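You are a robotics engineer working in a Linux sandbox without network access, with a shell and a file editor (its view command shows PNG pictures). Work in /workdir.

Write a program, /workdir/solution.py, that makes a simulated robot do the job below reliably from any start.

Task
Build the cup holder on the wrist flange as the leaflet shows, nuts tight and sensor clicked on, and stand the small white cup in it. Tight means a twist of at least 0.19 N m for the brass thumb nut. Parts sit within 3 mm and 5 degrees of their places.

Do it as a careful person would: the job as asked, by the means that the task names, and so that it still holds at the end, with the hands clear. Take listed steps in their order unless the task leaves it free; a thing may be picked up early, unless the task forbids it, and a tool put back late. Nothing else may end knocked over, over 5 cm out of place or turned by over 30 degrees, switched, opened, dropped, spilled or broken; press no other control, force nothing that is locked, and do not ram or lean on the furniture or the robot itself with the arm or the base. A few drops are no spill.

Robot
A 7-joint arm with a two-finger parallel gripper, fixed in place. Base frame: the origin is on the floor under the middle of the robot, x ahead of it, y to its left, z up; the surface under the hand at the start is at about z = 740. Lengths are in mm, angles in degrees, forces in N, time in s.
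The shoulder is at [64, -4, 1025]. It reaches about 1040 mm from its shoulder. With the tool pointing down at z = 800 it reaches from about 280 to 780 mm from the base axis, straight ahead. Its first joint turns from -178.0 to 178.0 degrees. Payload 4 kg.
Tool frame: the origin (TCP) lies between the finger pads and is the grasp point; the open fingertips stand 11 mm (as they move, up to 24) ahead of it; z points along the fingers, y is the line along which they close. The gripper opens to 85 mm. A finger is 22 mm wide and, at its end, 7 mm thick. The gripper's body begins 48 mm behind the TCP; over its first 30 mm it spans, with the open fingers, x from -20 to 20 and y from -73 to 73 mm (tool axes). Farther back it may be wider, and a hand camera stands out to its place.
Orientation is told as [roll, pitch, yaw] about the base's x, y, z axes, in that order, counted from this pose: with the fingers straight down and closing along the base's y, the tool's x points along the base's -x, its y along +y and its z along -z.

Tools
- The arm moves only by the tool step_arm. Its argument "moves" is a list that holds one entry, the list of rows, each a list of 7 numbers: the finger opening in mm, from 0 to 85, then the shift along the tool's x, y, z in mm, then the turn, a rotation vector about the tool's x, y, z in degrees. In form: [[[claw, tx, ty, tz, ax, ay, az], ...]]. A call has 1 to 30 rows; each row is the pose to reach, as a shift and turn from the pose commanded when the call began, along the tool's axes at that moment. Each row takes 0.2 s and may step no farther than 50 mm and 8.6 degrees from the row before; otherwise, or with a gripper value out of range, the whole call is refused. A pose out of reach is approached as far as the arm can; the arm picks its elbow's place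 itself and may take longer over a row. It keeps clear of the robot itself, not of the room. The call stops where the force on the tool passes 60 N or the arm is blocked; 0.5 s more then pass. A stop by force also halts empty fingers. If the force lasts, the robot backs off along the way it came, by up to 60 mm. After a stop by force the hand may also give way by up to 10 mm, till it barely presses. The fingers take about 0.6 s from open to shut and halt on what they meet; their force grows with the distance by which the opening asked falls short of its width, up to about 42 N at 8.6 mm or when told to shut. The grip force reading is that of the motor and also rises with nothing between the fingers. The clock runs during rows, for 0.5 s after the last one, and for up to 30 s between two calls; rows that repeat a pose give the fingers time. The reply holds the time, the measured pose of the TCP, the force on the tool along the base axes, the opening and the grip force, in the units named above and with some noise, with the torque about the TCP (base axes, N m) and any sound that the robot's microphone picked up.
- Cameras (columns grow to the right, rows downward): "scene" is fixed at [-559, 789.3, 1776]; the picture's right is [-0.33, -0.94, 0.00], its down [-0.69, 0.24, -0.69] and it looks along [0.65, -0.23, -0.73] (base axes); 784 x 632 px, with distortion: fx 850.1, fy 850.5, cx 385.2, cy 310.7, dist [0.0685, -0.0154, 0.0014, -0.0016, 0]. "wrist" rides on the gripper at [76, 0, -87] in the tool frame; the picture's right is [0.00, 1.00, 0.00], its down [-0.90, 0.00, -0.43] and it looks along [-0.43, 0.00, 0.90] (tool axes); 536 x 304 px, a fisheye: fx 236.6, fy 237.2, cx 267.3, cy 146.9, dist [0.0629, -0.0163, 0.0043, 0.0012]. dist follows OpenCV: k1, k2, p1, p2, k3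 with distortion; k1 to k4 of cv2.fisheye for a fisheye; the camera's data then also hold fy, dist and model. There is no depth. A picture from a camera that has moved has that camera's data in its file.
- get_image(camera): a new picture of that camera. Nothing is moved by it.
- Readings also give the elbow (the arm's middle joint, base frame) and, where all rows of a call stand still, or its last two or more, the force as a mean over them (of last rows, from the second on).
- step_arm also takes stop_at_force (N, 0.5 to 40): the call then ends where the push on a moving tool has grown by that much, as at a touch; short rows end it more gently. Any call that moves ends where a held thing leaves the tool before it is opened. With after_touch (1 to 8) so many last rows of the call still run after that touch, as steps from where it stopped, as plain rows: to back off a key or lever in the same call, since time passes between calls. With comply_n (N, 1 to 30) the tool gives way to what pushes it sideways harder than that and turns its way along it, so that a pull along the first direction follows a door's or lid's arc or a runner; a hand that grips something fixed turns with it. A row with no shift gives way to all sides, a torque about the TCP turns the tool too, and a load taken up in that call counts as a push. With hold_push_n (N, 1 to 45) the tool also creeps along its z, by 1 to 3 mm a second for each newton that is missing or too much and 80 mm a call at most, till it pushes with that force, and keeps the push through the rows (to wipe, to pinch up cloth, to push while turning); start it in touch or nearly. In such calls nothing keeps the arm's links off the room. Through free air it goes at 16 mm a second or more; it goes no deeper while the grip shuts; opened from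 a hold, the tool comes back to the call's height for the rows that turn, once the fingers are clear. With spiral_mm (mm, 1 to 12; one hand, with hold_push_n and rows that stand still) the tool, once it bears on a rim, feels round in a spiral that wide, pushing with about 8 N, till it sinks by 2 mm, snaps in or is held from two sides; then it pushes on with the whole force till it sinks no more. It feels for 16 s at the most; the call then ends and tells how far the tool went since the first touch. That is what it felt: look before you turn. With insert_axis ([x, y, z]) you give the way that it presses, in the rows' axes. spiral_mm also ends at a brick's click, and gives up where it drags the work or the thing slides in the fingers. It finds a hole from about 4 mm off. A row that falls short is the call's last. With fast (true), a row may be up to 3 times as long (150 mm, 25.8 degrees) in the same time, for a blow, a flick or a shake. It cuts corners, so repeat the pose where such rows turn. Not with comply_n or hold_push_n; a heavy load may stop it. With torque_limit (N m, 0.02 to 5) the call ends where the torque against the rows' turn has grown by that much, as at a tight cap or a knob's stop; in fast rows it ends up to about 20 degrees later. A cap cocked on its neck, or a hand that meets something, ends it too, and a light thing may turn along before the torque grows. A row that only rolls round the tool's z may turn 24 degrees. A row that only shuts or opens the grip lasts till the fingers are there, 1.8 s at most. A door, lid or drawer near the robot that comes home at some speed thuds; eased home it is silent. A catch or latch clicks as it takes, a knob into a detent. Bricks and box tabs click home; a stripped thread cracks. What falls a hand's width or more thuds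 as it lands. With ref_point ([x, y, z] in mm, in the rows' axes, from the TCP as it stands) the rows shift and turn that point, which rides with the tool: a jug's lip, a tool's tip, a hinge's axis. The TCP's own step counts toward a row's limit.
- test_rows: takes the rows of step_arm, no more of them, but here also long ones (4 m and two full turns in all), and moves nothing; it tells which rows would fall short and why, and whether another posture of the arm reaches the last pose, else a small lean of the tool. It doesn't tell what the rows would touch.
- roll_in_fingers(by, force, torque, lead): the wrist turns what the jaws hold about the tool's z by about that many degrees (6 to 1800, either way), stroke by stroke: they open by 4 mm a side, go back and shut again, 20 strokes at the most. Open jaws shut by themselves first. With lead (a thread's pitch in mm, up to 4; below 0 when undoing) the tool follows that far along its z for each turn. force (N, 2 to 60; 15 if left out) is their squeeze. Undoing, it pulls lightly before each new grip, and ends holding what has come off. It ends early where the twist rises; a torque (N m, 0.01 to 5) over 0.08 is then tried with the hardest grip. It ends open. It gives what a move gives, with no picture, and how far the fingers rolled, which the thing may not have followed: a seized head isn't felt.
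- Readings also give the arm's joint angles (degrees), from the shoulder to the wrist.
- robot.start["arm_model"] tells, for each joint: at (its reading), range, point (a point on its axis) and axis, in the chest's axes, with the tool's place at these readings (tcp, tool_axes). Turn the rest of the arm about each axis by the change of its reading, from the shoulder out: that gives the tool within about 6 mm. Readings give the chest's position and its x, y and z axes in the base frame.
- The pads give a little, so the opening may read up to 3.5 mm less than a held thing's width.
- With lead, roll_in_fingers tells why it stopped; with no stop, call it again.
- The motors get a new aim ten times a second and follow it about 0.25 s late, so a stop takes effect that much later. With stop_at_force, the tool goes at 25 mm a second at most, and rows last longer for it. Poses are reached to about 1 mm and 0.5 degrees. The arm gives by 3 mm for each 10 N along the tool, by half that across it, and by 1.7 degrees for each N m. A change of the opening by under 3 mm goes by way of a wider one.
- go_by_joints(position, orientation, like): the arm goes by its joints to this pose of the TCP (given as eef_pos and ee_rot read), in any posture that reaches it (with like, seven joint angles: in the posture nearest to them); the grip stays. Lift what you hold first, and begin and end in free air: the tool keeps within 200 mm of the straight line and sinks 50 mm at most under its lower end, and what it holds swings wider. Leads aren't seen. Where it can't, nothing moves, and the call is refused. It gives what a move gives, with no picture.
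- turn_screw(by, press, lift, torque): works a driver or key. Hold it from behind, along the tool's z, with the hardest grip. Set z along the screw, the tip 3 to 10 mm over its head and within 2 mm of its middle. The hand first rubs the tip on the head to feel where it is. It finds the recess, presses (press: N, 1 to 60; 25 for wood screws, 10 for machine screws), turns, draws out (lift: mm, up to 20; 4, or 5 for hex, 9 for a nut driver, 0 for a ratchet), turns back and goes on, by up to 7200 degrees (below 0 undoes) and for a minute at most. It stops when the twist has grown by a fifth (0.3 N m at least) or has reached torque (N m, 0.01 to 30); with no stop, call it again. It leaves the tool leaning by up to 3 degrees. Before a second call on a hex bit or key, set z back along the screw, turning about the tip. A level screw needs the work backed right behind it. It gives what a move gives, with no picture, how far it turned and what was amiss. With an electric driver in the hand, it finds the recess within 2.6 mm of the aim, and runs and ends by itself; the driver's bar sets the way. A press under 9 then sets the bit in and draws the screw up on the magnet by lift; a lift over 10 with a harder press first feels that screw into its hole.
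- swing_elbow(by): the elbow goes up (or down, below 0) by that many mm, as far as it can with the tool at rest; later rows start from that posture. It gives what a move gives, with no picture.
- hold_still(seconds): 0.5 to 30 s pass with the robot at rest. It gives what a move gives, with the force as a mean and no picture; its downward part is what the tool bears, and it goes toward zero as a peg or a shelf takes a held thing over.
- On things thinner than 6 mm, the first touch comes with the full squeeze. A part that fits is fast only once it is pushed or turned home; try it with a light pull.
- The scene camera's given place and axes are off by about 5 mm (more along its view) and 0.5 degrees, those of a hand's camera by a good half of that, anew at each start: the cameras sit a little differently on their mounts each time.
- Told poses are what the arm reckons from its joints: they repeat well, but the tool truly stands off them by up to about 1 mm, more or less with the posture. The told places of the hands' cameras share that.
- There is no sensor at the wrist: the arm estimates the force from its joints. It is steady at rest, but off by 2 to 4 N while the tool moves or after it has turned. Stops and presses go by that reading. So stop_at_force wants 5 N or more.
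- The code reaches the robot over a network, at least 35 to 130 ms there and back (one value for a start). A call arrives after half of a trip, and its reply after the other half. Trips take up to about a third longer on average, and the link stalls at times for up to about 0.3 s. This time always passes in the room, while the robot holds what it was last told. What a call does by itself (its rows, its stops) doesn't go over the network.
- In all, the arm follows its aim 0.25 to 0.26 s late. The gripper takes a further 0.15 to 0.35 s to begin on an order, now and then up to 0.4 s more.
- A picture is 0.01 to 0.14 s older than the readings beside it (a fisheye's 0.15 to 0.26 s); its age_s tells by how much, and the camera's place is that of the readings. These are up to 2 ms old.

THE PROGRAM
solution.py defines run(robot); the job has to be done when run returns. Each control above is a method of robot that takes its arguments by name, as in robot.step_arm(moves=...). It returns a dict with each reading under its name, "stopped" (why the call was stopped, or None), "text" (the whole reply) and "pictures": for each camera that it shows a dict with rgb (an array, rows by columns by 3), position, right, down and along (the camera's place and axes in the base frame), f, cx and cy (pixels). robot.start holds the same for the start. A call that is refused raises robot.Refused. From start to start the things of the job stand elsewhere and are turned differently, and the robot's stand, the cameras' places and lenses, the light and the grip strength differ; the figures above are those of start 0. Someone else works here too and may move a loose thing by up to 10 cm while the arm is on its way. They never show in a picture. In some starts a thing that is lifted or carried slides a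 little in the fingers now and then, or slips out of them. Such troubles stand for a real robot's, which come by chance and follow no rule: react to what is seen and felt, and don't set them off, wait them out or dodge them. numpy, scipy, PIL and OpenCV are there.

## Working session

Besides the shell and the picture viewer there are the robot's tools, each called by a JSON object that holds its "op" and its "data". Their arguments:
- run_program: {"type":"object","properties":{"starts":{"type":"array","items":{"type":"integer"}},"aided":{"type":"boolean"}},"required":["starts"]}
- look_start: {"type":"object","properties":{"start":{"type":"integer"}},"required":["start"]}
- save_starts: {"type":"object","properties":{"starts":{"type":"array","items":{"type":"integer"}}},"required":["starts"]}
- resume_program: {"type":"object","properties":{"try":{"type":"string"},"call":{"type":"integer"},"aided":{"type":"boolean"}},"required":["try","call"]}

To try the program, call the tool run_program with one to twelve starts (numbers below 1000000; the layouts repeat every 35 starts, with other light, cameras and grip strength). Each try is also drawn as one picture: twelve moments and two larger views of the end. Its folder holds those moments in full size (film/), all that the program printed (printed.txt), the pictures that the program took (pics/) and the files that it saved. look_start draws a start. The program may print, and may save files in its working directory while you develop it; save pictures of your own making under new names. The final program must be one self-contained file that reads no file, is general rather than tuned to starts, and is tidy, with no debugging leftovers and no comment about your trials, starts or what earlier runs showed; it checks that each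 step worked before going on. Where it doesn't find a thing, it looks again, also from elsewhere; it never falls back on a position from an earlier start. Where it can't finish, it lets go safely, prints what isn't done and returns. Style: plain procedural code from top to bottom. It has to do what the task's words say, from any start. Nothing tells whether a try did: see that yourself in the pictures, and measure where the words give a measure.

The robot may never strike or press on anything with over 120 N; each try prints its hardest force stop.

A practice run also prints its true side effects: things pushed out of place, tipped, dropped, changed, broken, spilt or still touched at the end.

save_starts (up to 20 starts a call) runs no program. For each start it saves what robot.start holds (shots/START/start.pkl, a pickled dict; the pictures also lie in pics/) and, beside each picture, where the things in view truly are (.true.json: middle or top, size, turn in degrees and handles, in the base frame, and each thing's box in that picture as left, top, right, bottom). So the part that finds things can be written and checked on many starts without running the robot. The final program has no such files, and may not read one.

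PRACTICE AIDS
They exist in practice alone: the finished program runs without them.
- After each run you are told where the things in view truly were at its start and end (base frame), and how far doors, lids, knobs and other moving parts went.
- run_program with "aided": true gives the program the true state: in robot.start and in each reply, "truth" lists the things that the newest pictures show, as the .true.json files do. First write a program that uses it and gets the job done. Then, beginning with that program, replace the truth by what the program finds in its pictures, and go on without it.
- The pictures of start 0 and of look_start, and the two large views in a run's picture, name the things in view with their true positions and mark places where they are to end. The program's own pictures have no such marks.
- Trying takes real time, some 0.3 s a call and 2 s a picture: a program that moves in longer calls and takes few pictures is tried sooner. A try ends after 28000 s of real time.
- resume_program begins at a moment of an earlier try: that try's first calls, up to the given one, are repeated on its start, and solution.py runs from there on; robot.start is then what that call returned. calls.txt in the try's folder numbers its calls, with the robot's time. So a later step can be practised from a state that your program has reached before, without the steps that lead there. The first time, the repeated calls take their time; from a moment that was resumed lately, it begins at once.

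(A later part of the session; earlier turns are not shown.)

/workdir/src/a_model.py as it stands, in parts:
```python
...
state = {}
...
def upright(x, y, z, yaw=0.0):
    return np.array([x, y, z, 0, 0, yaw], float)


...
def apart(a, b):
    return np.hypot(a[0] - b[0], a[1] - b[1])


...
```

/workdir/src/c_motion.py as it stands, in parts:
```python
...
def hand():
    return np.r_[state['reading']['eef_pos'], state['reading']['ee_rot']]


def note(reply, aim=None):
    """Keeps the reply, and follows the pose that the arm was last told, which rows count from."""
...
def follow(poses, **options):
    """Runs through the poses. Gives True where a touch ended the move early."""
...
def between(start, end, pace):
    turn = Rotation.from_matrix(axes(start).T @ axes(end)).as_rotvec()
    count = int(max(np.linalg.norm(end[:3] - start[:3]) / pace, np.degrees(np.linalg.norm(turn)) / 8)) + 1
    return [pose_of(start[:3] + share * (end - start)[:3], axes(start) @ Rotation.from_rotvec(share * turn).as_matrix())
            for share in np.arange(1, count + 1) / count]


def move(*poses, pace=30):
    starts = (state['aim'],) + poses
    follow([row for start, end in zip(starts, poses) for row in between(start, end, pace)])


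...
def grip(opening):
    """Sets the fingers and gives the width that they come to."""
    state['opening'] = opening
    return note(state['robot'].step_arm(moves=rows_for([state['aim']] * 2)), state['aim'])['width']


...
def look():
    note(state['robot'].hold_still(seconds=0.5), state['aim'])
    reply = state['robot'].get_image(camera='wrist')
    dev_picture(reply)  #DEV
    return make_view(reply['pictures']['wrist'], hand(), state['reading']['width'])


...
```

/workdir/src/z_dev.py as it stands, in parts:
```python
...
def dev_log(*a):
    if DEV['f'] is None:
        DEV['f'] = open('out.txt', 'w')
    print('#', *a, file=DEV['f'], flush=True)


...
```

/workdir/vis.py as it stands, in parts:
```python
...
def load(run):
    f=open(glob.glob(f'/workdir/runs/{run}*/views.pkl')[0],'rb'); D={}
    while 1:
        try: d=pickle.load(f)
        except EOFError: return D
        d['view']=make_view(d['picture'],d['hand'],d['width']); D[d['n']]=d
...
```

```bash
cd /workdir && grep -v '^#     ' runs/014_start0/out.txt | grep -v '# picture' | cut -c1-260; cat vis.py; ls runs
```

```text
# stand [412.82 502.04 740.     0.     0.   -42.28] 0.82345796
# far fit [417.71 505.26 740.     0.    -0.   -44.96] [-0.08 -1.24 -7.8  -0.13  0.44  0.13]
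# near fit [417.38 502.35 740.     0.    -0.   -45.1 ] [-1.42 -0.51 -6.78 -0.17  0.29  0.29] 0.7985232067510548
# found arm [ 78.38 598.35 740.     0.     0.    76.  ] 1.2275082
# found spacer [279.38 403.35 740.     0.     0.    80.  ] 0.9231183
# found liner [479.38 392.35 740.     0.     0.     0.  ] 0.94805145
# found cup [399.38 278.35 740.     0.     0.     0.  ] 1.39866
# found block [191.38 502.35 740.     0.     0.    48.  ] 0.6218211
# found first nut [317.38 606.35 740.     0.     0.     0.  ] 1.0272992
# found second nut [521.38 320.35 740.     0.     0.     0.  ] 0.84967643
# found sensor [475.38 236.35 740.     0.     0.     0.  ] 0.9006212
# found pin [255.38 834.35 740.     0.     0.     0.  ] 0.58924043
# grasp liner {'pose': array([ 479.38,  392.35,  773.89,    0.  ,   -0.  , -135.1 ]), 'width': 60, 'opening': 74, 'proper': True, 'room': np.float64(10.417038969033698), 'cost': np.float64(4.512206540528124)}
# spot spacer [293.63 415.38 740.     0.    -0.   168.46] 0.76 0.28 moved 18.7
# spot cup [414.11 288.79 740.     0.    -0.     0.  ] 1.01 0.38 moved 18.1
# spot second nut [521.08 320.59 740.     0.    -0.     0.  ] 1.15 0.8 moved 0.4
# spot sensor [363.38 124.35 740.     0.     0.     0.  ] 0.0 1 moved 158.4
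# spot liner [479.74 391.58 740.     0.    -0.     0.  ] 0.98 1.0 moved 0.9
# low [479.61 390.81 740.     0.    -0.     0.  ] 0.9875
# both [479.83 391.16 740.43   0.    -0.     0.  ]
# held {'name': 'liner', 'pose': array([  0.02,   0.  , -33.6 ,   0.1 ,   0.1 ,   0.  ]), 'width': 58.4, 'opening': 74}
# put down [362.17 361.33 740.     0.     0.   275.75]
# grasp pin {'pose': array([ 252.71,  824.45,  785.21,    0.  ,   30.  , -105.1 ]), 'width': 12, 'opening': 30, 'proper': False, 'room': np.float64(85.46335196179729), 'cost': np.float64(91.10295940036603)}
# spot pin [254.9  835.29 740.     0.    -0.     0.  ] 0.99 0.89 moved 1.1
# low [255.32 835.32 740.     0.    -0.     0.  ] 0.33816425120772947
# both [254.97 835.39 739.74   0.    -0.     0.  ]
# held {'name': 'pin', 'pose': array([ 13.54,   0.59, -44.33,   0.12, -29.8 ,  -0.06]), 'width': 12.0, 'opening': 30}
# put down [210.78 597.71 740.     0.     0.   256.2 ]
# grasp pin {'pose': array([ 211.48,  598.83,  788.5 ,    0.  ,   -0.  , -105.1 ]), 'width': 12, 'opening': 30, 'proper': True, 'room': np.float64(54.385488124798115), 'cost': np.float64(0.19250447437690696)}
# spot arm [ 77.61 600.9  740.     0.    -0.    75.9 ] 1.16 0.96 moved 2.7
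# spot spacer [279.38 490.35 740.     0.     0.    90.  ] 0.45 1 moved 87.0
# spot block [191.38 502.35 740.     0.     0.    42.  ] 0.57 1 moved 0.0
# spot first nut [319.23 605.25 740.     0.    -0.     0.  ] 1.04 0.83 moved 2.2
# spot pin [210.84 597.7  740.     0.    -0.     0.  ] 0.99 0.62 moved 1.3
# low [210.93 597.53 740.     0.    -0.     0.  ] 0.75
# both [210.63 596.55 737.02   0.    -0.     0.  ]
# held {'name': 'pin', 'pose': array([ -0.03,   0.  , -48.6 ,   0.3 ,   0.  ,   0.  ]), 'width': 12.0, 'opening': 30}
# in hand [-0.59  0.03  0.04  0.    0.    0.  ] 0.5333333333333333
# short 12.100896369776251 [ 0.36  0.36 12.1   0.   -0.2   0.2 ]
# short after spiral 0.0008963697762283118 [-1.94 -0.94  0.    0.6   0.7   0.  ]
# MOUNTED pin [-0.47  0.08  0.5   0.    0.    0.  ] 0.7450980392156863 0.8982554
# grasp spacer {'pose': array([ 279.38,  403.35,  762.8 ,    0.  ,   -0.  , -100.  ]), 'width': 56, 'opening': 72, 'proper': True, 'room': np.float64(17.349585764775956), 'cost': np.float64(3.193166978692254)}
# spot liner [363.78 361.35 740.     0.    -0.     0.  ] 0.99 1.0 moved 1.0
# spot cup [404.9  286.85 740.     0.    -0.     0.  ] 0.93 0.46 moved 9.4
# spot block [191.38 502.35 740.     0.     0.    42.  ] 0.77 1 moved 0.0
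# spot first nut [227.23 507.25 740.     0.     0.     0.  ] 0.02 1 moved 134.4
# spot spacer [276.81 401.78 740.     0.    -0.    78.49] 0.84 1.0 moved 3.0
# low [277.06 401.32 740.     0.    -0.    78.55] 1.0
# both [277.02 401.56 740.32   0.    -0.    78.51]
# held {'name': 'spacer', 'pose': array([   0.49,    0.  ,  -23.  ,    0.  ,    0.1 , -180.  ]), 'width': 56.0, 'opening': 72}
# in hand [ 0.    0.61 -0.01 -0.    0.   -0.  ] 0.7307692307692307
# short 0.10171259354558515 [ 0.05  0.38  0.1   0.   -0.    0.2 ]
# MOUNTED spacer [ 0.26  0.59 -0.01  0.    0.    0.  ] 0.7222222222222222 1.104336
# grasp arm {'pose': array([  88.33,  643.57,  767.11,    0.  ,   -0.  , -104.1 ]), 'width': 24, 'opening': 42, 'proper': True, 'room': np.float64(99.0), 'cost': np.float64(12.423399219720764)}
# spot block [191.38 502.35 740.     0.     0.    42.  ] 0.68 1 moved 0.0
# spot arm [ 78.05 601.18 740.     0.    -0.    75.84] 1.18 0.97 moved 0.5
# low [ 77.92 600.79 740.     0.    -0.    75.83] 0.9888888888888889
# both [ 78.01 601.02 740.57   0.    -0.    75.85]
# held {'name': 'arm', 'pose': array([ 44.73,   0.  , -27.18,   0.  ,  -0.1 , 180.  ]), 'width': 24.0, 'opening': 42}
# in hand [ 0.12  0.21  1.23 -0.   -0.    0.  ] 0.9452054794520548
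# short 0.19999972341099692 [ 0.12 -0.22  0.2  -0.   -0.1   0.1 ]
# MOUNTED arm [-0.05 -0.15  0.86  0.    0.    0.  ] 0.941747572815534 0.7243833
# grasp first nut {'pose': array([ 319.23,  605.25,  769.11,    0.  ,   -0.  , -120.1 ]), 'width': 24, 'opening': 40, 'proper': True, 'room': np.float64(27.33176683455522), 'cost': np.float64(4.950421177799141)}
# spot block [207.38 532.35 740.     0.     0.    30.  ] 0.26 1 moved 34.0
# spot first nut [318.57 605.5  740.     0.    -0.     0.  ] 1.11 1.0 moved 0.7
# low [318.57 604.98 740.     0.    -0.     0.  ] 0.85
# both [318.94 605.8  741.45   0.    -0.     0.  ]
# grasp first nut {'pose': array([ 318.94,  605.8 ,  769.11,    0.  ,   -0.  , -120.1 ]), 'width': 24, 'opening': 40, 'proper': True, 'room': np.float64(27.92244000617004), 'cost': np.float64(0.7402472641726939)}
# spot block [207.38 532.35 740.     0.     0.    30.  ] 0.31 1 moved 34.0
# spot first nut [377.95 680.19 740.     0.    -0.     0.  ] 1.05 1.0 moved 95.0
# grasp first nut {'pose': array([ 376.2 ,  677.17,  768.75,    0.  ,   10.  , -120.1 ]), 'width': 24, 'opening': 40, 'proper': False, 'room': np.float64(33.37610337302416), 'cost': np.float64(70.5887933495843)}
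# spot first nut [377.86 679.77 740.     0.    -0.     0.  ] 1.19 1.0 moved 0.4
# low [377.65 679.11 740.     0.    -0.     0.  ] 0.8214285714285714
# both [378.   679.89 741.9    0.    -0.     0.  ]
# held {'name': 'first nut', 'pose': array([  1.38,   0.27, -29.01,  -0.  , -10.1 ,   0.  ]), 'width': 24.8, 'opening': 40}
# put down [294.24 570.23 740.     0.     0.   248.12]
# grasp first nut {'pose': array([ 294.75,  570.16,  769.11,    0.  ,   -0.  , -105.1 ]), 'width': 24, 'opening': 40, 'proper': True, 'room': np.float64(25.426746645374976), 'cost': np.float64(0.9445891342207204)}
# spot liner [251.78 249.35 740.     0.     0.     0.  ] 0.0 1 moved 158.4
# spot block [189.38 502.35 740.     0.     0.    42.  ] 0.41 1 moved 2.0
# spot first nut [294.16 570.27 740.     0.    -0.     0.  ] 1.0 1.0 moved 0.6
# low [294.56 569.63 740.     0.    -0.     0.  ] 0.847457627118644
# both [294.64 570.5  741.37   0.    -0.     0.  ]
# held {'name': 'first nut', 'pose': array([  0.66,   0.  , -28.7 ,   0.1 ,   0.1 ,   0.  ]), 'width': 24.0, 'opening': 40}
# in hand [1.31 0.59 0.06 0.   0.   0.  ] 0.7209302325581395
# short 0.20086201312903995 [0.14 0.42 0.2  0.   0.1  0.1 ]
# twist 0.08 -0.04
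# twist 0.06 -0.04
# twist 0.13 -0.04
# free -0.09
# MOUNTED first nut [ 0.2  -0.05  1.22  0.    0.    0.  ] 0.7796610169491526 1.0079116
# grasp second nut {'pose': array([ 521.08,  320.59,  769.11,    0.  ,   -0.  , -150.1 ]), 'width': 24, 'opening': 40, 'proper': True, 'room': np.float64(18.634572768152943), 'cost': np.float64(1.3839963285547983)}
# spot liner [370.06 361.13 740.     0.    -0.     0.  ] 0.53 0.43 moved 6.3
# spot cup [430.9  290.85 740.     0.     0.     0.  ] 0.74 1 moved 26.3
# spot sensor [485.38 244.35 740.     0.     0.     0.  ] 0.23 1 moved 12.8
# spot second nut [520.71 320.63 740.     0.    -0.     0.  ] 1.02 1.0 moved 0.4
# low [520.64 320.21 740.     0.    -0.     0.  ] 0.8305084745762712
# both [521.08 320.55 740.92   0.    -0.     0.  ]
# held {'name': 'second nut', 'pose': array([ -0.33,   0.  , -29.9 ,  -0.2 ,   0.1 ,   0.  ]), 'width': 24.4, 'opening': 40}
# in hand [-0.26  0.22  1.98 -0.   -0.   -0.  ] 0.75
# short 0.000831289458574247 [ 0.25 -0.05  0.    0.1   0.1   0.  ]
# twist 0.18 0.1
# twist 0.14 0.1
# twist 0.06 0.1
# free -0.01
# MOUNTED second nut [ 0.29 -0.43  0.64  0.    0.    0.  ] 0.6949152542372882 1.085344
# grasp sensor {'pose': array([ 475.38,  236.35,  775.44,    0.  ,   -0.  , -150.1 ]), 'width': 16, 'opening': 32, 'proper': True, 'room': np.float64(9.232307105627866), 'cost': np.float64(0.8691750868598416)}
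# spot liner [369.34 358.68 740.     0.    -0.     0.  ] 0.98 0.39 moved 2.6
# spot cup [399.58 279.99 740.     0.    -0.     0.  ] 1.53 0.8 moved 8.7
# spot sensor [475.73 235.49 740.     0.    -0.     0.  ] 0.88 0.88 moved 0.9
# low [476.02 235.26 740.     0.    -0.     0.  ] 0.8974358974358975
# both [475.92 235.35 739.97   0.    -0.     0.  ]
# held {'name': 'sensor', 'pose': array([ -0.04,   0.  , -35.6 ,  -0.  ,  -0.1 ,   0.  ]), 'width': 16.0, 'opening': 32}
# in hand [ 0.66  0.09  0.13 -0.   -0.   -0.  ] 0.7647058823529411
# short 0.0 [-0.46  0.45  0.   -0.   -0.1   0.2 ]
# MOUNTED sensor [0.16 0.31 0.01 0.   0.   0.  ] 0.8717948717948718 0.9867326
# grasp liner {'pose': array([ 369.34,  358.68,  773.89,    0.  ,   -0.  , -120.1 ]), 'width': 60, 'opening': 74, 'proper': True, 'room': np.float64(10.609141077472383), 'cost': np.float64(4.010031381476198)}
# spot cup [400.13 279.64 740.     0.    -0.     0.  ] 1.03 0.95 moved 0.7
# spot liner [363.6 361.4 740.    0.   -0.    0. ] 0.98 1.0 moved 6.3
# low [363.69 360.76 740.     0.    -0.     0.  ] 0.9875
# both [363.78 361.13 740.47   0.    -0.     0.  ]
# held {'name': 'liner', 'pose': array([  0.36,   0.  , -33.5 ,   0.  ,  -0.  ,   0.  ]), 'width': 59.6, 'opening': 74}
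# in hand [ 0.28  0.45 -0.01  0.   -0.   -0.  ] 0.9333333333333333
# short 5.7999999999999545 [-1.85  1.47  5.8  -0.1   0.2  -0.2 ]
# short after spiral 1.7000000000000455 [-2.05  1.07  1.7   2.   -0.3   0.3 ]
# TROUBLE the liner does not go onto its seat
# put down [515.26 320.25 740.     0.     0.   215.68]
# grasp liner {'pose': array([ 515.37,  320.33,  773.89,    0.  ,   -0.  , -150.1 ]), 'width': 60, 'opening': 74, 'proper': True, 'room': np.float64(15.703302739816147), 'cost': np.float64(0.8094626859641579)}
# spot cup [397.5  277.89 740.     0.    -0.     0.  ] 1.34 0.61 moved 3.2
# spot liner [515.47 320.06 740.     0.    -0.     0.  ] 0.99 1.0 moved 0.3
# low [515.14 319.53 740.     0.    -0.     0.  ] 0.9875
# both [515.43 319.79 740.47   0.    -0.     0.  ]
# held {'name': 'liner', 'pose': array([  0.24,   0.  , -33.5 ,   0.1 ,   0.  ,   0.  ]), 'width': 58.8, 'opening': 74}
# in hand [-0.1   0.62  0.51 -0.   -0.   -0.  ] 0.9090909090909091
# short -2.0001183172729498 [ 0.02  0.51 -2.    0.1  -0.2   0.  ]
# MOUNTED liner [ 0.33  0.62 -2.16  0.    0.    0.  ] 1.0 0.97199386
# grasp cup {'pose': array([ 397.5 ,  277.89,  798.58,    0.  ,   -0.  , -135.1 ]), 'width': 57, 'opening': 74, 'proper': True, 'room': np.float64(99.0), 'cost': np.float64(4.071456114209466)}
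# spot cup [400.02 279.67 740.     0.    -0.     0.  ] 1.4 1.0 moved 3.1
# low [400.42 281.55 740.     0.    -0.     0.  ] 0.5416666666666666
# both [400.01 279.89 740.85   0.    -0.     0.  ]
# held {'name': 'cup', 'pose': array([  0.14,   0.  , -58.7 ,  -0.1 ,  -0.  ,   0.  ]), 'width': 54.8, 'opening': 74}
# in hand [ 0.11  0.1  -0.01  0.    0.    0.  ] 0.7692307692307693
# short -2.5996011661983403 [ 0.36 -0.1  -2.6  -0.1   0.1   0.2 ]
# MOUNTED cup [  4.77  -4.05 -12.33   0.     0.     0.  ] 0.9375 1.0735977
import pickle,glob,sys
from solution import *
import solution as S, geo
S.dev_log=lambda *a:None
def load(run):
    f=open(glob.glob(f'/workdir/runs/{run}*/views.pkl')[0],'rb'); D={}
    while 1:
        try: d=pickle.load(f)
        except EOFError: return D
        d['view']=make_view(d['picture'],d['hand'],d['width']); D[d['n']]=d
def use(d):
    state['mount']=d['mount']; state['table colour']=d['colour']; places.clear(); places.update(d['places']); mounted[:]=d['mounted']
    return d['view']
def crop(view,samples,pose,size=360,text='',scr=()):
    sight=open_sight(view,scr); pts,found,n,w=find_edges(view,sight,samples,pose,state['mount'],1.5)
    al=project(view,put(pose,samples[:,:3])); uv=project(view,put(pose,pts)); c=(al.min(0)+al.max(0))/2; k=size/2/max(np.ptp(al,axis=0).max()*.7,14)
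    M=np.array([[k,0,size/2-k*c[0]],[0,k,size/2-k*c[1]]]); im=cv2.warpAffine(view['rgb']*(.6+.4*sight[...,None]),M,(size,size),flags=cv2.INTER_CUBIC).clip(0,255).astype(np.uint8)
    for u,f,ww in zip(uv@M[:,:2].T+M[:,2],found@M[:,:2].T+M[:,2],w):
        cv2.circle(im,(int(u[0]*16),int(u[1]*16)),20,(255,0,0),-1,cv2.LINE_AA,4)
        if ww>.3: cv2.circle(im,(int(f[0]*16),int(f[1]*16)),14,(0,255,0),-1,cv2.LINE_AA,4)
    cv2.putText(im,text,(4,14),0,.5,(0,255,255),1); return im
003_start1
004_start0
005_start0
006_start0
007_start0
008_start0
009_start0
010_start0
011_start36
011_start37
011_start38
011_start43
011_start44
011_start47
011_start49
011_start54
011_start57
011_start63
011_start65
011_start66
012_start38
013_start0
014_start0
```

View /workdir/start0/pics/000_scene.png

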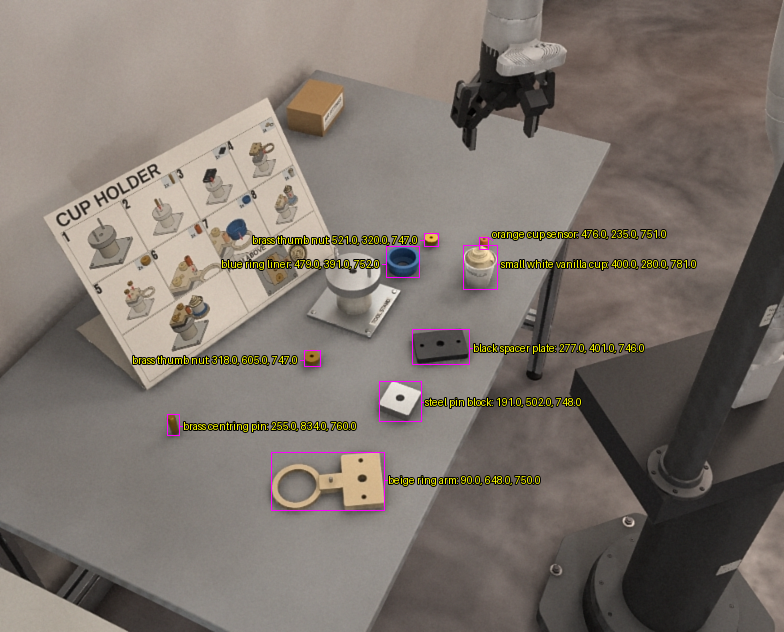

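```bash
cd /workdir && grep -n 'tighten' runs/014_start0/out.txt | cut -c1-420; ls runs/014_start0 runs/010_start0; cat runs/014_start0/printed.txt | tail -20; python - <<'E'
import json
d=json.load(open('shots/0/pics/000_scene.true.json')) if __import__('os').path.exists('shots/0/pics/000_scene.true.json') else None
print(d)
E
```

```text
304:#     run>install>tighten 313.5 [437.9, 523.3, 877.2] [-0.6, -0.3, 54.9] F [4.4, -0.3, 1.2] Tz -0.1 w 37.2 0.0 j [30, -167] ['fingers rolled: 890.0', 'strokes: 6'] 
305:#     run>install>tighten 385.7 [438.1, 523.5, 873.6] [-0.3, 0.2, 64.3] F [3.9, 0.9, 0.9] Tz -0.12 w 37.2 0.1 j [26, -159] ['fingers rolled: 890.0', 'strokes: 6'] 
306:#     run>install>tighten 436.0 [438.6, 523.4, 873.0] [0.4, -0.1, -101.4] F [3.9, 1.4, -0.2] Tz 0.0 w 36.4 0.0 j [-14, 18] ['fingers rolled: 399.0', 'strokes: 5', 'stopped: the twist at the wrist rose to the torque asked for'] the twist at the wrist rose to the torque asked for
308:#     tighten>travel>follow 439.4 [438.9, 523.9, 917.0] [0.3, -0.2, -135.2] F [3.7, 1.7, 0.9] Tz -0.03 w 40.4 0.0 j [-8, -12]  
309:#     tighten>move>follow 440.3 [438.5, 523.3, 888.9] [0.1, 0.3, -135.2] F [4.2, 1.0, 0.7] Tz 0.03 w 40.4 0.1 j [-8, -13]  
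310:#     tighten>feel>follow 442.3 [438.7, 523.3, 872.8] [-0.4, 0.0, -135.2] F [-0.7, -0.3, 1.4] Tz 0.03 w 40.4 0.0 j [-8, -12]  
311:#     install>tighten>grip 443.9 [438.5, 523.4, 872.7] [-0.3, 0.0, -135.1] F [-1.1, 0.5, 0.6] Tz 0.08 w 24.4 41.7 j [-8, -12]  
312:#     run>install>tighten 445.0 [438.4, 523.4, 872.7] [-0.3, 0.0, -135.0] F [-1.6, -0.2, 1.5] Tz -0.04 w 24.4 41.8 j [-8, -12]  
313:#     install>tighten>follow 446.1 [438.5, 523.4, 872.6] [-0.4, 0.0, -146.8] F [-1.8, 2.4, 1.1] Tz 0.23 w 24.8 41.8 j [-6, -23]  
314:#     run>install>tighten 447.2 [438.5, 523.4, 872.6] [-0.4, 0.0, -147.0] F [-1.4, 1.7, 0.7] Tz 0.08 w 24.8 42.1 j [-6, -23]  
316:#     install>tighten>follow 448.2 [438.5, 523.4, 872.5] [-0.4, 0.0, -158.9] F [-1.7, 0.3, 0.2] Tz 0.16 w 24.8 41.7 j [-3, -34]  
317:#     run>install>tighten 449.3 [438.5, 523.4, 872.5] [-0.4, -0.1, -159.1] F [-1.9, 0.6, 0.0] Tz 0.06 w 24.8 42.1 j [-3, -34]  
319:#     install>tighten>follow 450.3 [438.5, 523.3, 872.5] [-0.4, -0.1, -170.3] F [-2.1, -0.2, 2.0] Tz 0.39 w 24.4 41.9 j [-1, -44]  
320:#     run>install>tighten 451.4 [438.5, 523.3, 872.5] [-0.4, -0.1, -170.6] F [-2.3, -0.1, 2.2] Tz 0.13 w 24.4 41.7 j [-1, -45]  
322:#     install>tighten>grip 453.0 [438.6, 523.3, 872.6] [-0.4, -0.1, -171.2] F [-2.4, 0.1, 1.9] Tz -0.07 w 34.4 0.1 j [0, -45]  
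323:#     run>install>tighten 454.1 [438.5, 523.3, 872.4] [-0.4, -0.1, -171.2] F [-2.4, 0.2, 2.1] Tz -0.09 w 34.4 0.0 j [0, -45]  
360:#     run>install>tighten 539.2 [396.1, 480.3, 877.5] [0.5, 0.2, 54.2] F [0.8, -0.6, 0.4] Tz 0.05 w 37.2 0.0 j [31, -164] ['fingers rolled: 890.0', 'strokes: 6'] 
361:#     run>install>tighten 610.8 [396.0, 480.8, 877.1] [-0.1, -0.1, 53.6] F [2.5, 0.8, 0.0] Tz 0.07 w 37.2 0.2 j [31, -165] ['fingers rolled: 900.0', 'strokes: 6'] 
362:#     run>install>tighten 660.4 [395.9, 480.9, 876.1] [-0.1, -0.2, -166.3] F [1.4, -1.0, -1.1] Tz -0.01 w 37.2 0.0 j [-3, -42] ['fingers rolled: 373.0', 'strokes: 5', 'stopped: the twist at the wrist rose to the torque asked for'] the twist at the wrist rose to the torque asked for
364:#     tighten>travel>follow 663.1 [396.3, 481.5, 916.0] [0.0, -0.1, -135.3] F [1.7, 1.2, -1.0] Tz -0.07 w 40.4 0.1 j [-10, -15]  
365:#     tighten>move>follow 663.9 [396.1, 480.8, 890.0] [0.0, -0.1, -135.4] F [1.3, 0.4, -2.1] Tz 0.05 w 40.4 0.2 j [-10, -15]  
366:#     tighten>feel>follow 665.9 [396.6, 481.0, 872.7] [0.0, -0.1, -134.9] F [-0.3, -0.4, 3.4] Tz 0.25 w 40.4 0.1 j [-10, -15]  
367:#     install>tighten>grip 667.3 [396.4, 481.2, 872.7] [0.0, -0.1, -134.9] F [-1.4, 0.7, 2.7] Tz 0.23 w 24.4 41.6 j [-10, -15]  
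368:#     run>install>tighten 668.4 [396.4, 481.1, 872.6] [-0.1, -0.1, -134.9] F [-1.4, 0.4, 2.6] Tz 0.1 w 24.4 41.7 j [-10, -15]  
369:#     install>tighten>follow 669.4 [396.5, 481.1, 872.6] [-0.2, -0.2, -146.5] F [-2.3, -2.2, 0.2] Tz 0.38 w 24.8 42.1 j [-7, -25]  
370:#     run>install>tighten 670.6 [396.5, 481.1, 872.6] [-0.2, -0.2, -146.8] F [-2.7, -1.4, 0.1] Tz 0.18 w 24.8 41.6 j [-7, -25]  
372:#     install>tighten>follow 671.6 [396.5, 481.0, 872.5] [-0.1, 0.1, -158.6] F [-1.5, 0.9, 0.3] Tz 0.2 w 24.8 42.2 j [-4, -36]  
373:#     run>install>tighten 672.7 [396.5, 481.0, 872.5] [-0.1, 0.1, -158.8] F [-1.0, 1.4, 0.8] Tz 0.14 w 24.8 41.8 j [-4, -36]  
375:#     install>tighten>follow 673.6 [396.5, 480.9, 872.4] [-0.1, 0.0, -170.7] F [-0.9, -0.1, 0.2] Tz 0.22 w 24.0 42.4 j [-1, -46]  
376:#     run>install>tighten 674.8 [396.5, 480.9, 872.4] [-0.1, 0.0, -170.9] F [-2.1, -0.9, 0.6] Tz 0.06 w 24.0 41.8 j [-1, -46]  
378:#     install>tighten>grip 676.0 [396.5, 480.9, 872.5] [-0.1, 0.0, -170.9] F [-2.3, 1.1, -0.1] Tz -0.04 w 34.0 0.0 j [-1, -46]  
379:#     run>install>tighten 677.0 [396.5, 480.9, 872.4] [-0.1, 0.0, -170.9] F [-2.0, 1.4, -0.2] Tz -0.01 w 34.0 0.0 j [-1, -46]  
runs/010_start0:
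calls.txt
film
film.png
log.pkl
pics
printed.txt
solution.py

runs/014_start0:
calls.txt
film
film.png
out.txt
pics
printed.txt
solution.py
views.pkl
Trying again: the liner does not go onto its seat
The cup holder is built and the cup stands in it.
{'time_s': 0.0, 'things': [{'name': 'brass centring pin', 'centre': [255.0, 834.0, 760.0], 'size': [12.0, 12.0, 40.0], 'yaw': -40.0, 'tilt': 0, 'foot_top_z': [740.0, 780.0], 'box': [167, 414, 179, 435]}, {'name': 'black spacer plate', 'centre': [277.0, 401.0, 746.0], 'size': [56.0, 84.0, 12.0], 'yaw': 169.0, 'tilt': 0, 'foot_top_z': [740.0, 752.0], 'box': [412, 329, 469, 364]}, {'name': 'beige ring arm', 'centre': [90.0, 648.0, 750.0], 'size': [155.0, 84.0, 20.0], 'yaw': 76.0, 'tilt': 0, 'foot_top_z': [740.0, 759.0], 'box': [271, 452, 384, 510]}, {'name': 'blue ring liner', 'centre': [479.0, 391.0, 752.0], 'size': [60.0, 60.0, 24.0], 'yaw': -124.0, 'tilt': 0, 'foot_top_z': [740.0, 764.0], 'box': [386, 246, 419, 277]}, {'name': 'small white vanilla cup', 'centre': [400.0, 280.0, 781.0], 'size': [57.0, 57.0, 81.0], 'yaw': -135.0, 'tilt': 0, 'foot_top_z': [740.0, 821.0], 'box': [463, 245, 497, 289]}, {'name': 'brass thumb nut', 'centre': [318.0, 605.0, 747.0], 'size': [25.0, 25.0, 15.0], 'yaw': -83.0, 'tilt': 0, 'foot_top_z': [740.0, 755.0], 'box': [304, 350, 320, 366]}, {'name': 'brass thumb nut', 'centre': [521.0, 320.0, 747.0], 'size': [25.0, 25.0, 15.0], 'yaw': -49.0, 'tilt': 0, 'foot_top_z': [740.0, 755.0], 'box': [424, 233, 438, 246]}, {'name': 'orange cup sensor', 'centre': [476.0, 235.0, 751.0], 'size': [16.0, 16.0, 23.0], 'yaw': -175.0, 'tilt': 0, 'foot_top_z': [740.0, 763.0], 'box': [479, 237, 488, 249]}, {'name': 'steel pin block', 'centre': [191.0, 502.0, 748.0], 'size': [50.0, 50.0, 16.0], 'yaw': -45.0, 'tilt': 0, 'foot_top_z':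 [740.0, 756.0], 'box': [379, 381, 421, 421]}]}
```

```bash
cd /workdir && for r in 005 006 007 008 009 010; do echo == $r; grep -h -i 'twist\|roll' runs/${r}_*/out.txt runs/${r}_*/printed.txt 2>/dev/null | cut -c1-330 | head -14; done; cat t12.py
```

```text
== 005
== 006
== 007
roll 225.0 [438.7, 523.2, 875.5] [0.0, 0.0, 134.9] F [-0.3, -0.3, 0.6] T [0.1, -0.13, 0.06] w 37.2 0.1 j7 -91.9 ['mean force: [-0.41, -0.25, 0.77]', 'fingers rolled: 360.0', 'strokes: 3']
roll 257.9 [438.0, 523.8, 873.6] [-0.2, 0.1, 134.7] F [-1.0, -0.8, 2.2] T [0.29, -0.16, 0.13] w 36.8 0.1 j7 -93.3 ['mean force: [-1.13, -1.05, 2.03]', 'fingers rolled: 360.0', 'strokes: 3']
roll 291.8 [438.3, 523.6, 872.4] [-0.1, 0.2, 134.9] F [-0.7, 0.5, 1.1] T [0.02, -0.21, 0.1] w 36.0 0.0 j7 -93.8 ['mean force: [-0.67, 0.6, 1.32]', 'fingers rolled: 360.0', 'strokes: 3']
roll 325.0 [438.1, 523.6, 871.9] [0.1, 0.7, 135.2] F [1.0, -2.0, 3.8] T [0.4, 0.06, 0.13] w 36.8 0.1 j7 -94.1 ['mean force: [0.42, -1.74, 3.58]', 'fingers rolled: 360.0', 'strokes: 3']
== 008
roll 393.4 [438.6, 523.6, 869.1] [0.8, 0.9, 174.6] F [-2.3, -1.0, 1.5] T [0.11, -0.3, 0.13] w 36.0 0.2 j7 -58.8 ['mean force: [-2.39, -0.84, 1.48]', 'fingers rolled: 726.0', 'strokes: 6', 'stopped: the twist at the wrist rose to the torque asked for']
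roll 482.2 [396.2, 480.7, 875.0] [0.7, -0.2, 54.8] F [0.5, -0.7, 1.0] T [0.12, -0.06, 0.07] w 37.2 0.0 j7 -163.1 ['mean force: [0.38, -0.81, 0.94]', 'fingers rolled: 980.0', 'strokes: 6']
roll 555.7 [396.1, 481.4, 872.6] [-0.3, -0.6, 54.8] F [-0.6, -1.5, 1.0] T [0.3, -0.18, 0.17] w 37.2 0.0 j7 -163.6 ['mean force: [-0.45, -1.47, 0.86]', 'fingers rolled: 900.0', 'strokes: 6']
== 009
== 010
import sys,time,pickle,os
from solution import *
import solution as S, geo
S.dev_log=lambda *a:None
LY=pickle.load(open('layouts.pkl','rb'))
for i in range(35):
    if i in (6,10,34): continue
    st,lf=LY[i]
    if i==28: st=upright(380,534,740,-45)
    places.clear(); mounted.clear(); places['stand']=st; places['leaflet']=lf
    for t in geo.truth(i):
        k=t['name'].split()[-1]; p=upright(*t['centre'][:2],740,t['yaw'])
        if k=='leaflet': continue
        if k=='plate': k='spacer'; p[5]+=90
        if k=='arm': p=compose(p,upright(-49.5,0,0))
        if k=='nut': k='second nut' if 'first nut' in places else 'first nut'
        places[k]=p
    state.update(shoulder=np.array([64,-4,1025.]),held=None,aim=upright(*st[:2],940,-130))
    spread = put(inverse(st), obstacles(None))[:, :2]; state['table'] = spread.min(axis=0), spread.max(axis=0)
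    out=[]; t0=time.time()
    def pick(name):
        g=plan_grasp(name)
        if not g: out.append('**%s NONE d%d**'%(name,from_shoulder(places[name])[0])); return None
        state['held']=dict(name=name,pose=compose(inverse(g['pose']),places[name]),opening=g['opening'])
        if kind_of(name) not in YAWS: state['held']['pose']=compose(inverse(g['pose']),upright(*places[name][:3],g['pose'][5]))
        state['reading']=dict(eef_pos=g['pose'][:3],ee_rot=g['pose'][3:]); state['aim']=g['pose']
        if not g['proper'] or g['room']<6: out.append('%s t%d r%.0f o%d s%d'%(name.split()[-1][:3],g['pose'][4],g['room'],g['opening'],stretch(g['pose'])))
        del places[name]
        return g['proper']
    def down():
        held=state['held']
        if not held: return
        for part in free_spots(held):
            pose = compose(part, inverse(held['pose']))
            wrist = from_shoulder(backed(pose, 309.5))[0]
            if 260 < wrist < 660 and clearance(pose, held['opening'], obstacles(None)) > 10: break
        else: out.append('**NOSPOT**'); part=upright(300,200,740)
        room=np.linalg.norm(put(part,SOLIDS[kind_of(held['name'])])[::3,None,:2]-obstacles(None)[::2,:2],axis=2).min()
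        out.append('>%d'%room); places[held['name']]=part; state['held']=None
    S.pick_up=pick; S.put_down=down
    for name in SEATS:
        if name in('pin','arm'): out.append('['); clear_the_way(); out.append(']')
        for _ in range(3):
            r=pick(name)
            if r or r is None: break
            down()
        state['held']=None; places[name]=seat_of(name); mounted.append(name)
    print(i,' '.join(out).replace('[ ]',''),'%.0fs'%(time.time()-t0),flush=True)
```

```bash
cd /workdir && grep -n 'roll_in' runs/014_start0/calls.txt | cut -c1-200; cat src/a_model.py src/b_vision.py src/c_motion.py src/z_dev.py > solution.py; cat >> solution.py <<'E'


def run(robot):
    state.update(robot=robot, opening=40, held=None, mount=np.zeros(6), shoulder=np.array([64, -4, 1025.]))
    note(robot.start)
    def nut(r):
        t = [t for t in r.get('truth', []) if 'nut' in t['name'] and apart(t['centre'], hand()) < 10]
        return (t[0]['yaw'], t[0]['centre'][2]) if t else None
    look()
    for stroke in range(4):
        grip(40)
        move(upright(438.5, 523.4, 873.5, hand()[5]))
        start = upright(438.5, 523.4, 873.5, -10)
        follow([upright(438.5, 523.4, 873.5, a) for a in np.linspace(hand()[5], -10, 30)])
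        grip(0)
        r = note(robot.hold_still(seconds=0.5), state['aim'])
        dev_log('stroke', stroke, nut(robot.get_image(camera='wrist')), r['wrist_torque'][2])
        for k in range(14):
            goal = start + upright(0, 0, 0, -10 * (k + 1))
            follow(between(state['aim'], goal, 9))
            r = state['reading']
            a = r['wrist_torque'][2]
            dev_log('turn', hand()[5], goal[5], nut(r), 'Tz', a, r['width'], r['text'].split('\n')[-1][:60])
        dev_log('end', nut(robot.get_image(camera='wrist')))
    grip(40)
    dev_log('open', nut(robot.get_image(camera='wrist')), state['reading']['wrist_torque'])
E
python -m py_compile solution.py
```

```text
210:210 313.5 s roll_in_fingers
211:211 385.7 s roll_in_fingers
212:212 436.0 s roll_in_fingers
250:250 539.2 s roll_in_fingers
251:251 610.8 s roll_in_fingers
252:252 660.4 s roll_in_fingers
```

{"op": "resume_program", "data": {"try": "014_start0", "call": 211, "aided": true}}

```text
start 0: the program crashed; ended at 407 s after 23 calls; force stops 0; side effects: holder nut is still touched; picture: runs/015_start0/film.png
truly, at the start (base frame, mm): brass centring pin middle [255.0, 834.0, 760.0], turned -40.0 degrees; black spacer plate middle [277.0, 401.0, 746.0], turned 169.0 degrees; beige ring arm middle [90.0, 648.0, 750.0], turned 76.0 degrees; blue ring liner middle [479.0, 391.0, 752.0], turned -124.0 degrees; small white vanilla cup middle [400.0, 280.0, 781.0], turned -135.0 degrees; brass thumb nut middle [318.0, 605.0, 747.0], turned -83.0 degrees; brass thumb nut middle [521.0, 320.0, 747.0], turned -49.0 degrees; orange cup sensor middle [476.0, 235.0, 751.0], turned -175.0 degrees; steel pin block middle [191.0, 502.0, 748.0], turned -45.0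 degrees
truly, at the end (base frame, mm): brass centring pin middle [417.0, 502.0, 828.0], turned -69.0 degrees; black spacer plate middle [417.0, 503.0, 826.0], turned 135.0 degrees; beige ring arm middle [452.0, 467.0, 842.0], turned -45.0 degrees; blue ring liner middle [363.0, 361.0, 752.0], turned -73.0 degrees; small white vanilla cup middle [400.0, 280.0, 781.0], turned -135.0 degrees; brass thumb nut middle [438.0, 523.0, 852.0], turned -105.0 degrees; brass thumb nut middle [521.0, 320.0, 747.0], turned -49.0 degrees; orange cup sensor middle [476.0, 235.0, 751.0], turned -175.0 degrees; leaflet middle [531.0, 721.0, 873.0], turned -62.0 degrees; steel pin block middle [191.0, 502.0, 748.0], turned -45.0 degrees
Traceback (most recent call last):
  File "solution.py", line 617, in run
    follow(between(state['aim'], goal, 9))
    ~~~~~~^^^^^^^^^^^^^^^^^^^^^^^^^^^^^^^^
  File "solution.py", line 425, in follow
    reply = state['robot'].step_arm(moves=rows_for(chunk), **options)
Refused: row 1 steps farther than a row can; nothing moved
```

```bash
cd /workdir && cut -c1-250 runs/015_start0/out.txt; tail -3 runs/015_start0/calls.txt | cut -c1-400; sed -n 610,618p solution.py
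```

```text
#     run 385.7 [438.3, 523.5, 873.2] [-0.3, 0.2, 64.3] F [3.9, 0.9, 0.9] Tz -0.12 w 37.2 0.1 j [26, -159] ['fingers rolled: 890.0', 'strokes: 6'] 
#     run>look 386.8 [438.3, 523.5, 873.2] [-0.3, 0.2, 64.3] F [3.8, 1.0, 1.0] Tz -0.14 w 37.2 0.1 j [26, -159]  
# picture 1 wall 336
#       truth pin[417, 502, 828]/-69/0 plate[417, 503, 826]/135/0 arm[452, 467, 842]/-45/0 nut[438, 523, 853]/-101/0
#     run>grip 388.4 [438.3, 523.5, 873.2] [-0.3, 0.2, 64.3] F [4.1, 1.3, 1.1] Tz -0.14 w 40.4 0.0 j [26, -159]  
#     run>move>follow 389.2 [438.5, 523.6, 874.3] [0.1, -0.1, 64.3] F [4.5, 0.7, 1.7] Tz -0.01 w 40.4 0.1 j [26, -159]  
#     run>follow 393.2 [437.6, 522.8, 873.5] [-0.2, -0.2, 28.0] F [4.0, -0.9, 1.1] Tz 0.0 w 40.4 0.2 j [104, -175] ['out of reach, approached as far as the arm can: row 17 (row 17: joint 7 at its end (1 is at the shoulder); short by 1.0 mm and 4.0 de
#     run>follow 394.0 [436.8, 523.4, 874.1] [-0.1, -0.3, 28.0] F [5.5, -1.1, -0.4] Tz 0.02 w 40.4 0.1 j [105, -175] ['out of reach, approached as far as the arm can: row 1 (row 1: joint 7 at its end (1 is at the shoulder); short by 1.0 mm and 6.0 de
#     run>grip 395.4 [437.3, 522.8, 873.8] [-0.2, -0.3, 27.9] F [5.9, -2.8, 0.2] Tz 0.01 w 24.8 42.3 j [105, -175]  
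#     run 396.5 [437.3, 522.8, 873.8] [-0.2, -0.3, 27.9] F [6.3, -3.2, 0.2] Tz 0.03 w 24.8 41.3 j [105, -175]  
# stroke 0 (-101.0, 853.0) 0.03
#     run>follow 397.4 [437.2, 522.8, 873.8] [-0.2, -0.4, 27.9] F [9.3, -2.9, 0.7] Tz 0.03 w 24.8 42.0 j [105, -175] ['out of reach, approached as far as the arm can: row 1 (row 1: joint 7 at its end (1 is at the shoulder); short by 2.0 mm and 7.0 de
# turn 27.9 -20.0 (-101.0, 853.0) Tz 0.03 24.8 chest axes: [[1.0, 0.0, -0.0001], [0.0, 1.0, 0.0001], [0.000
#     run>follow 398.2 [437.2, 522.8, 873.8] [-0.2, -0.5, 27.8] F [10.5, -3.2, 1.0] Tz 0.08 w 24.8 41.8 j [105, -175] ['out of reach, approached as far as the arm can: row 1 (row 1: joint 7 at its end (1 is at the shoulder); short by 1.0 mm and 6.0 d
# turn 27.8 -30.0 (-101.0, 853.0) Tz 0.08 24.8 chest axes: [[1.0, 0.0, -0.0001], [0.0, 1.0, 0.0], [0.0001, 
#     run>follow 399.0 [437.1, 522.8, 873.8] [-0.2, -0.5, 27.8] F [12.1, -3.3, 0.7] Tz 0.04 w 24.8 41.8 j [105, -175] ['out of reach, approached as far as the arm can: row 1 (row 1: joint 7 at its end (1 is at the shoulder); short by 1.0 mm and 6.0 d
# turn 27.8 -40.0 (-101.0, 853.0) Tz 0.04 24.8 chest axes: [[1.0, 0.0, -0.0002], [0.0, 1.0, 0.0], [0.0002, 
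#     run>follow 399.8 [437.1, 522.8, 873.8] [-0.3, -0.6, 27.7] F [13.6, -2.8, 0.4] Tz 0.04 w 24.8 42.0 j [105, -175] ['out of reach, approached as far as the arm can: row 1 (row 1: joint 7 at its end (1 is at the shoulder); short by 1.0 mm and 7.0 d
# turn 27.7 -50.0 (-101.0, 853.0) Tz 0.04 24.8 chest axes: [[1.0, 0.0, -0.0002], [0.0, 1.0, 0.0], [0.0002, 
#     run>follow 400.6 [437.1, 522.8, 873.8] [-0.3, -0.6, 27.7] F [13.4, -2.8, 0.3] Tz 0.06 w 24.8 41.4 j [105, -175] ['out of reach, approached as far as the arm can: row 1 (row 1: joint 7 at its end (1 is at the shoulder); short by 0.0 mm and 7.0 d
# turn 27.7 -60.0 (-101.0, 853.0) Tz 0.06 24.8 chest axes: [[1.0, 0.0, -0.0002], [0.0, 1.0, 0.0], [0.0002, 
#     run>follow 401.4 [437.1, 522.8, 873.8] [-0.2, -0.6, 27.7] F [13.5, -2.7, 0.4] Tz 0.04 w 24.8 41.7 j [105, -175] ['out of reach, approached as far as the arm can: row 1 (row 1: joint 7 at its end (1 is at the shoulder); short by 0.0 mm and 8.0 d
# turn 27.7 -70.0 (-101.0, 853.0) Tz 0.04 24.8 chest axes: [[1.0, 0.0, -0.0002], [0.0, 1.0, 0.0], [0.0002, 
#     run>follow 402.2 [436.4, 522.5, 873.9] [-0.4, -0.8, 27.6] F [15.1, -2.6, 0.5] Tz 0.01 w 24.4 41.6 j [105, -175] ['out of reach, approached as far as the arm can: row 1 (row 1: joint 7 at its end (1 is at the shoulder); short by 1.0 mm and 6.0 d
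# turn 27.6 -80.0 (-104.0, 852.0) Tz 0.01 24.4 chest axes: [[1.0, 0.0, -0.0002], [0.0, 1.0, 0.0001], [0.000
#     run>follow 403.0 [436.3, 522.5, 873.9] [-0.4, -0.8, 27.7] F [14.6, -1.6, 0.4] Tz -0.02 w 24.4 41.6 j [105, -175] ['out of reach, approached as far as the arm can: row 1 (row 1: joint 7 at its end (1 is at the shoulder); short by 0.0 mm and 8.0 
# turn 27.7 -90.0 (-104.0, 852.0) Tz -0.02 24.4 chest axes: [[1.0, 0.0, -0.0002], [0.0, 1.0, 0.0], [0.0002, 
#     run>follow 403.8 [436.3, 522.5, 873.9] [-0.4, -0.7, 27.7] F [14.3, -1.2, 0.5] Tz -0.04 w 24.4 42.4 j [105, -175] ['out of reach, approached as far as the arm can: row 1 (row 1: joint 7 at its end (1 is at the shoulder); short by 0.0 mm and 8.0 
# turn 27.7 -100.0 (-104.0, 852.0) Tz -0.04 24.4 chest axes: [[1.0, 0.0, -0.0002], [0.0, 1.0, 0.0001], [0.000
#     run>follow 404.6 [436.3, 522.5, 873.9] [-0.4, -0.7, 27.7] F [14.1, -1.2, 0.7] Tz -0.03 w 24.4 41.1 j [105, -175] ['out of reach, approached as far as the arm can: row 1 (row 1: joint 7 at its end (1 is at the shoulder); short by 0.0 mm and 8.0 
# turn 27.7 -110.0 (-104.0, 852.0) Tz -0.03 24.4 chest axes: [[1.0, 0.0, -0.0002], [0.0, 1.0, 0.0001], [0.000
#     run>follow 405.4 [436.3, 522.5, 873.9] [-0.4, -0.7, 27.7] F [14.1, -1.1, 0.9] Tz -0.05 w 24.4 41.8 j [105, -175] ['out of reach, approached as far as the arm can: row 1 (row 1: joint 7 at its end (1 is at the shoulder); short by 0.0 mm and 8.0 
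# turn 27.7 -120.0 (-104.0, 852.0) Tz -0.05 24.4 chest axes: [[1.0, 0.0, -0.0002], [0.0, 1.0, 0.0], [0.0002, 
#     run>follow 406.2 [436.3, 522.5, 873.9] [-0.4, -0.7, 27.7] F [14.1, -1.2, 0.7] Tz -0.07 w 24.4 41.5 j [105, -175] ['out of reach, approached as far as the arm can: row 1 (row 1: joint 7 at its end (1 is at the shoulder); short by 0.0 mm and 8.0 
# turn 27.7 -130.0 (-104.0, 852.0) Tz -0.07 24.4 chest axes: [[1.0, 0.0, -0.0002], [0.0, 1.0, 0.0], [0.0002, 
#     run>follow 407.0 [436.3, 522.5, 873.9] [-0.4, -0.7, 27.7] F [14.4, -1.4, 0.8] Tz -0.07 w 24.4 42.2 j [105, -175] ['out of reach, approached as far as the arm can: row 1 (row 1: joint 7 at its end (1 is at the shoulder); short by 0.0 mm and 8.0 
231 405.4 s step_arm
232 406.2 s step_arm
233 407.0 s step_arm
        start = upright(438.5, 523.4, 873.5, -10)
        follow([upright(438.5, 523.4, 873.5, a) for a in np.linspace(hand()[5], -10, 30)])
        grip(0)
        r = note(robot.hold_still(seconds=0.5), state['aim'])
        dev_log('stroke', stroke, nut(robot.get_image(camera='wrist')), r['wrist_torque'][2])
        for k in range(14):
            goal = start + upright(0, 0, 0, -10 * (k + 1))
            follow(between(state['aim'], goal, 9))
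            r = state['reading']
```

```bash
cd /workdir && python - <<'E'
s=open('solution.py').read()
s=s.replace("start = upright(438.5, 523.4, 873.5, -10)","start = upright(438.5, 523.4, 873.5, 290)")
s=s.replace("np.linspace(hand()[5], -10, 30)","np.linspace(hand()[5] % 360, 290, 32)")
s=s.replace("dev_log('turn', hand()[5], goal[5], nut(r), 'Tz', a, r['width'], r['text'].split('\\n')[-1][:60])","dev_log('turn', hand()[5] % 360, goal[5], nut(r), 'Tz', a, r['width'], r['wrist_force'])")
s=s.replace("range(14)","range(16)")
open('solution.py','w').write(s)
E
tail -22 solution.py
```

```text
    note(robot.start)
    def nut(r):
        t = [t for t in r.get('truth', []) if 'nut' in t['name'] and apart(t['centre'], hand()) < 10]
        return (t[0]['yaw'], t[0]['centre'][2]) if t else None
    look()
    for stroke in range(4):
        grip(40)
        move(upright(438.5, 523.4, 873.5, hand()[5]))
        start = upright(438.5, 523.4, 873.5, 290)
        follow([upright(438.5, 523.4, 873.5, a) for a in np.linspace(hand()[5] % 360, 290, 32)])
        grip(0)
        r = note(robot.hold_still(seconds=0.5), state['aim'])
        dev_log('stroke', stroke, nut(robot.get_image(camera='wrist')), r['wrist_torque'][2])
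        for k in range(16):
            goal = start + upright(0, 0, 0, -10 * (k + 1))
            follow(between(state['aim'], goal, 9))
            r = state['reading']
            a = r['wrist_torque'][2]
            dev_log('turn', hand()[5] % 360, goal[5], nut(r), 'Tz', a, r['width'], r['wrist_force'])
        dev_log('end', nut(robot.get_image(camera='wrist')))
    grip(40)
    dev_log('open', nut(robot.get_image(camera='wrist')), state['reading']['wrist_torque'])
```

{"op": "resume_program", "data": {"try": "014_start0", "call": 211, "aided": true}}

```text
start 0: the program ran to its end; ended at 509 s after 100 calls; force stops 0; side effects: none; picture: runs/016_start0/film.png
truly, at the start (base frame, mm): brass centring pin middle [255.0, 834.0, 760.0], turned -40.0 degrees; black spacer plate middle [277.0, 401.0, 746.0], turned 169.0 degrees; beige ring arm middle [90.0, 648.0, 750.0], turned 76.0 degrees; blue ring liner middle [479.0, 391.0, 752.0], turned -124.0 degrees; small white vanilla cup middle [400.0, 280.0, 781.0], turned -135.0 degrees; brass thumb nut middle [318.0, 605.0, 747.0], turned -83.0 degrees; brass thumb nut middle [521.0, 320.0, 747.0], turned -49.0 degrees; orange cup sensor middle [476.0, 235.0, 751.0], turned -175.0 degrees; steel pin block middle [191.0, 502.0, 748.0], turned -45.0 degrees
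truly, at the end (base frame, mm): brass centring pin middle [417.0, 502.0, 828.0], turned -69.0 degrees; black spacer plate middle [417.0, 503.0, 826.0], turned 135.0 degrees; beige ring arm middle [452.0, 467.0, 842.0], turned -45.0 degrees; blue ring liner middle [363.0, 361.0, 752.0], turned -73.0 degrees; small white vanilla cup middle [400.0, 280.0, 781.0], turned -135.0 degrees; brass thumb nut middle [438.0, 523.0, 851.0], turned -153.0 degrees; brass thumb nut middle [521.0, 320.0, 747.0], turned -49.0 degrees; orange cup sensor middle [476.0, 235.0, 751.0], turned -175.0 degrees; leaflet middle [531.0, 721.0, 873.0], turned -62.0 degrees; steel pin block middle [191.0, 502.0, 748.0], turned -45.0 degrees
```

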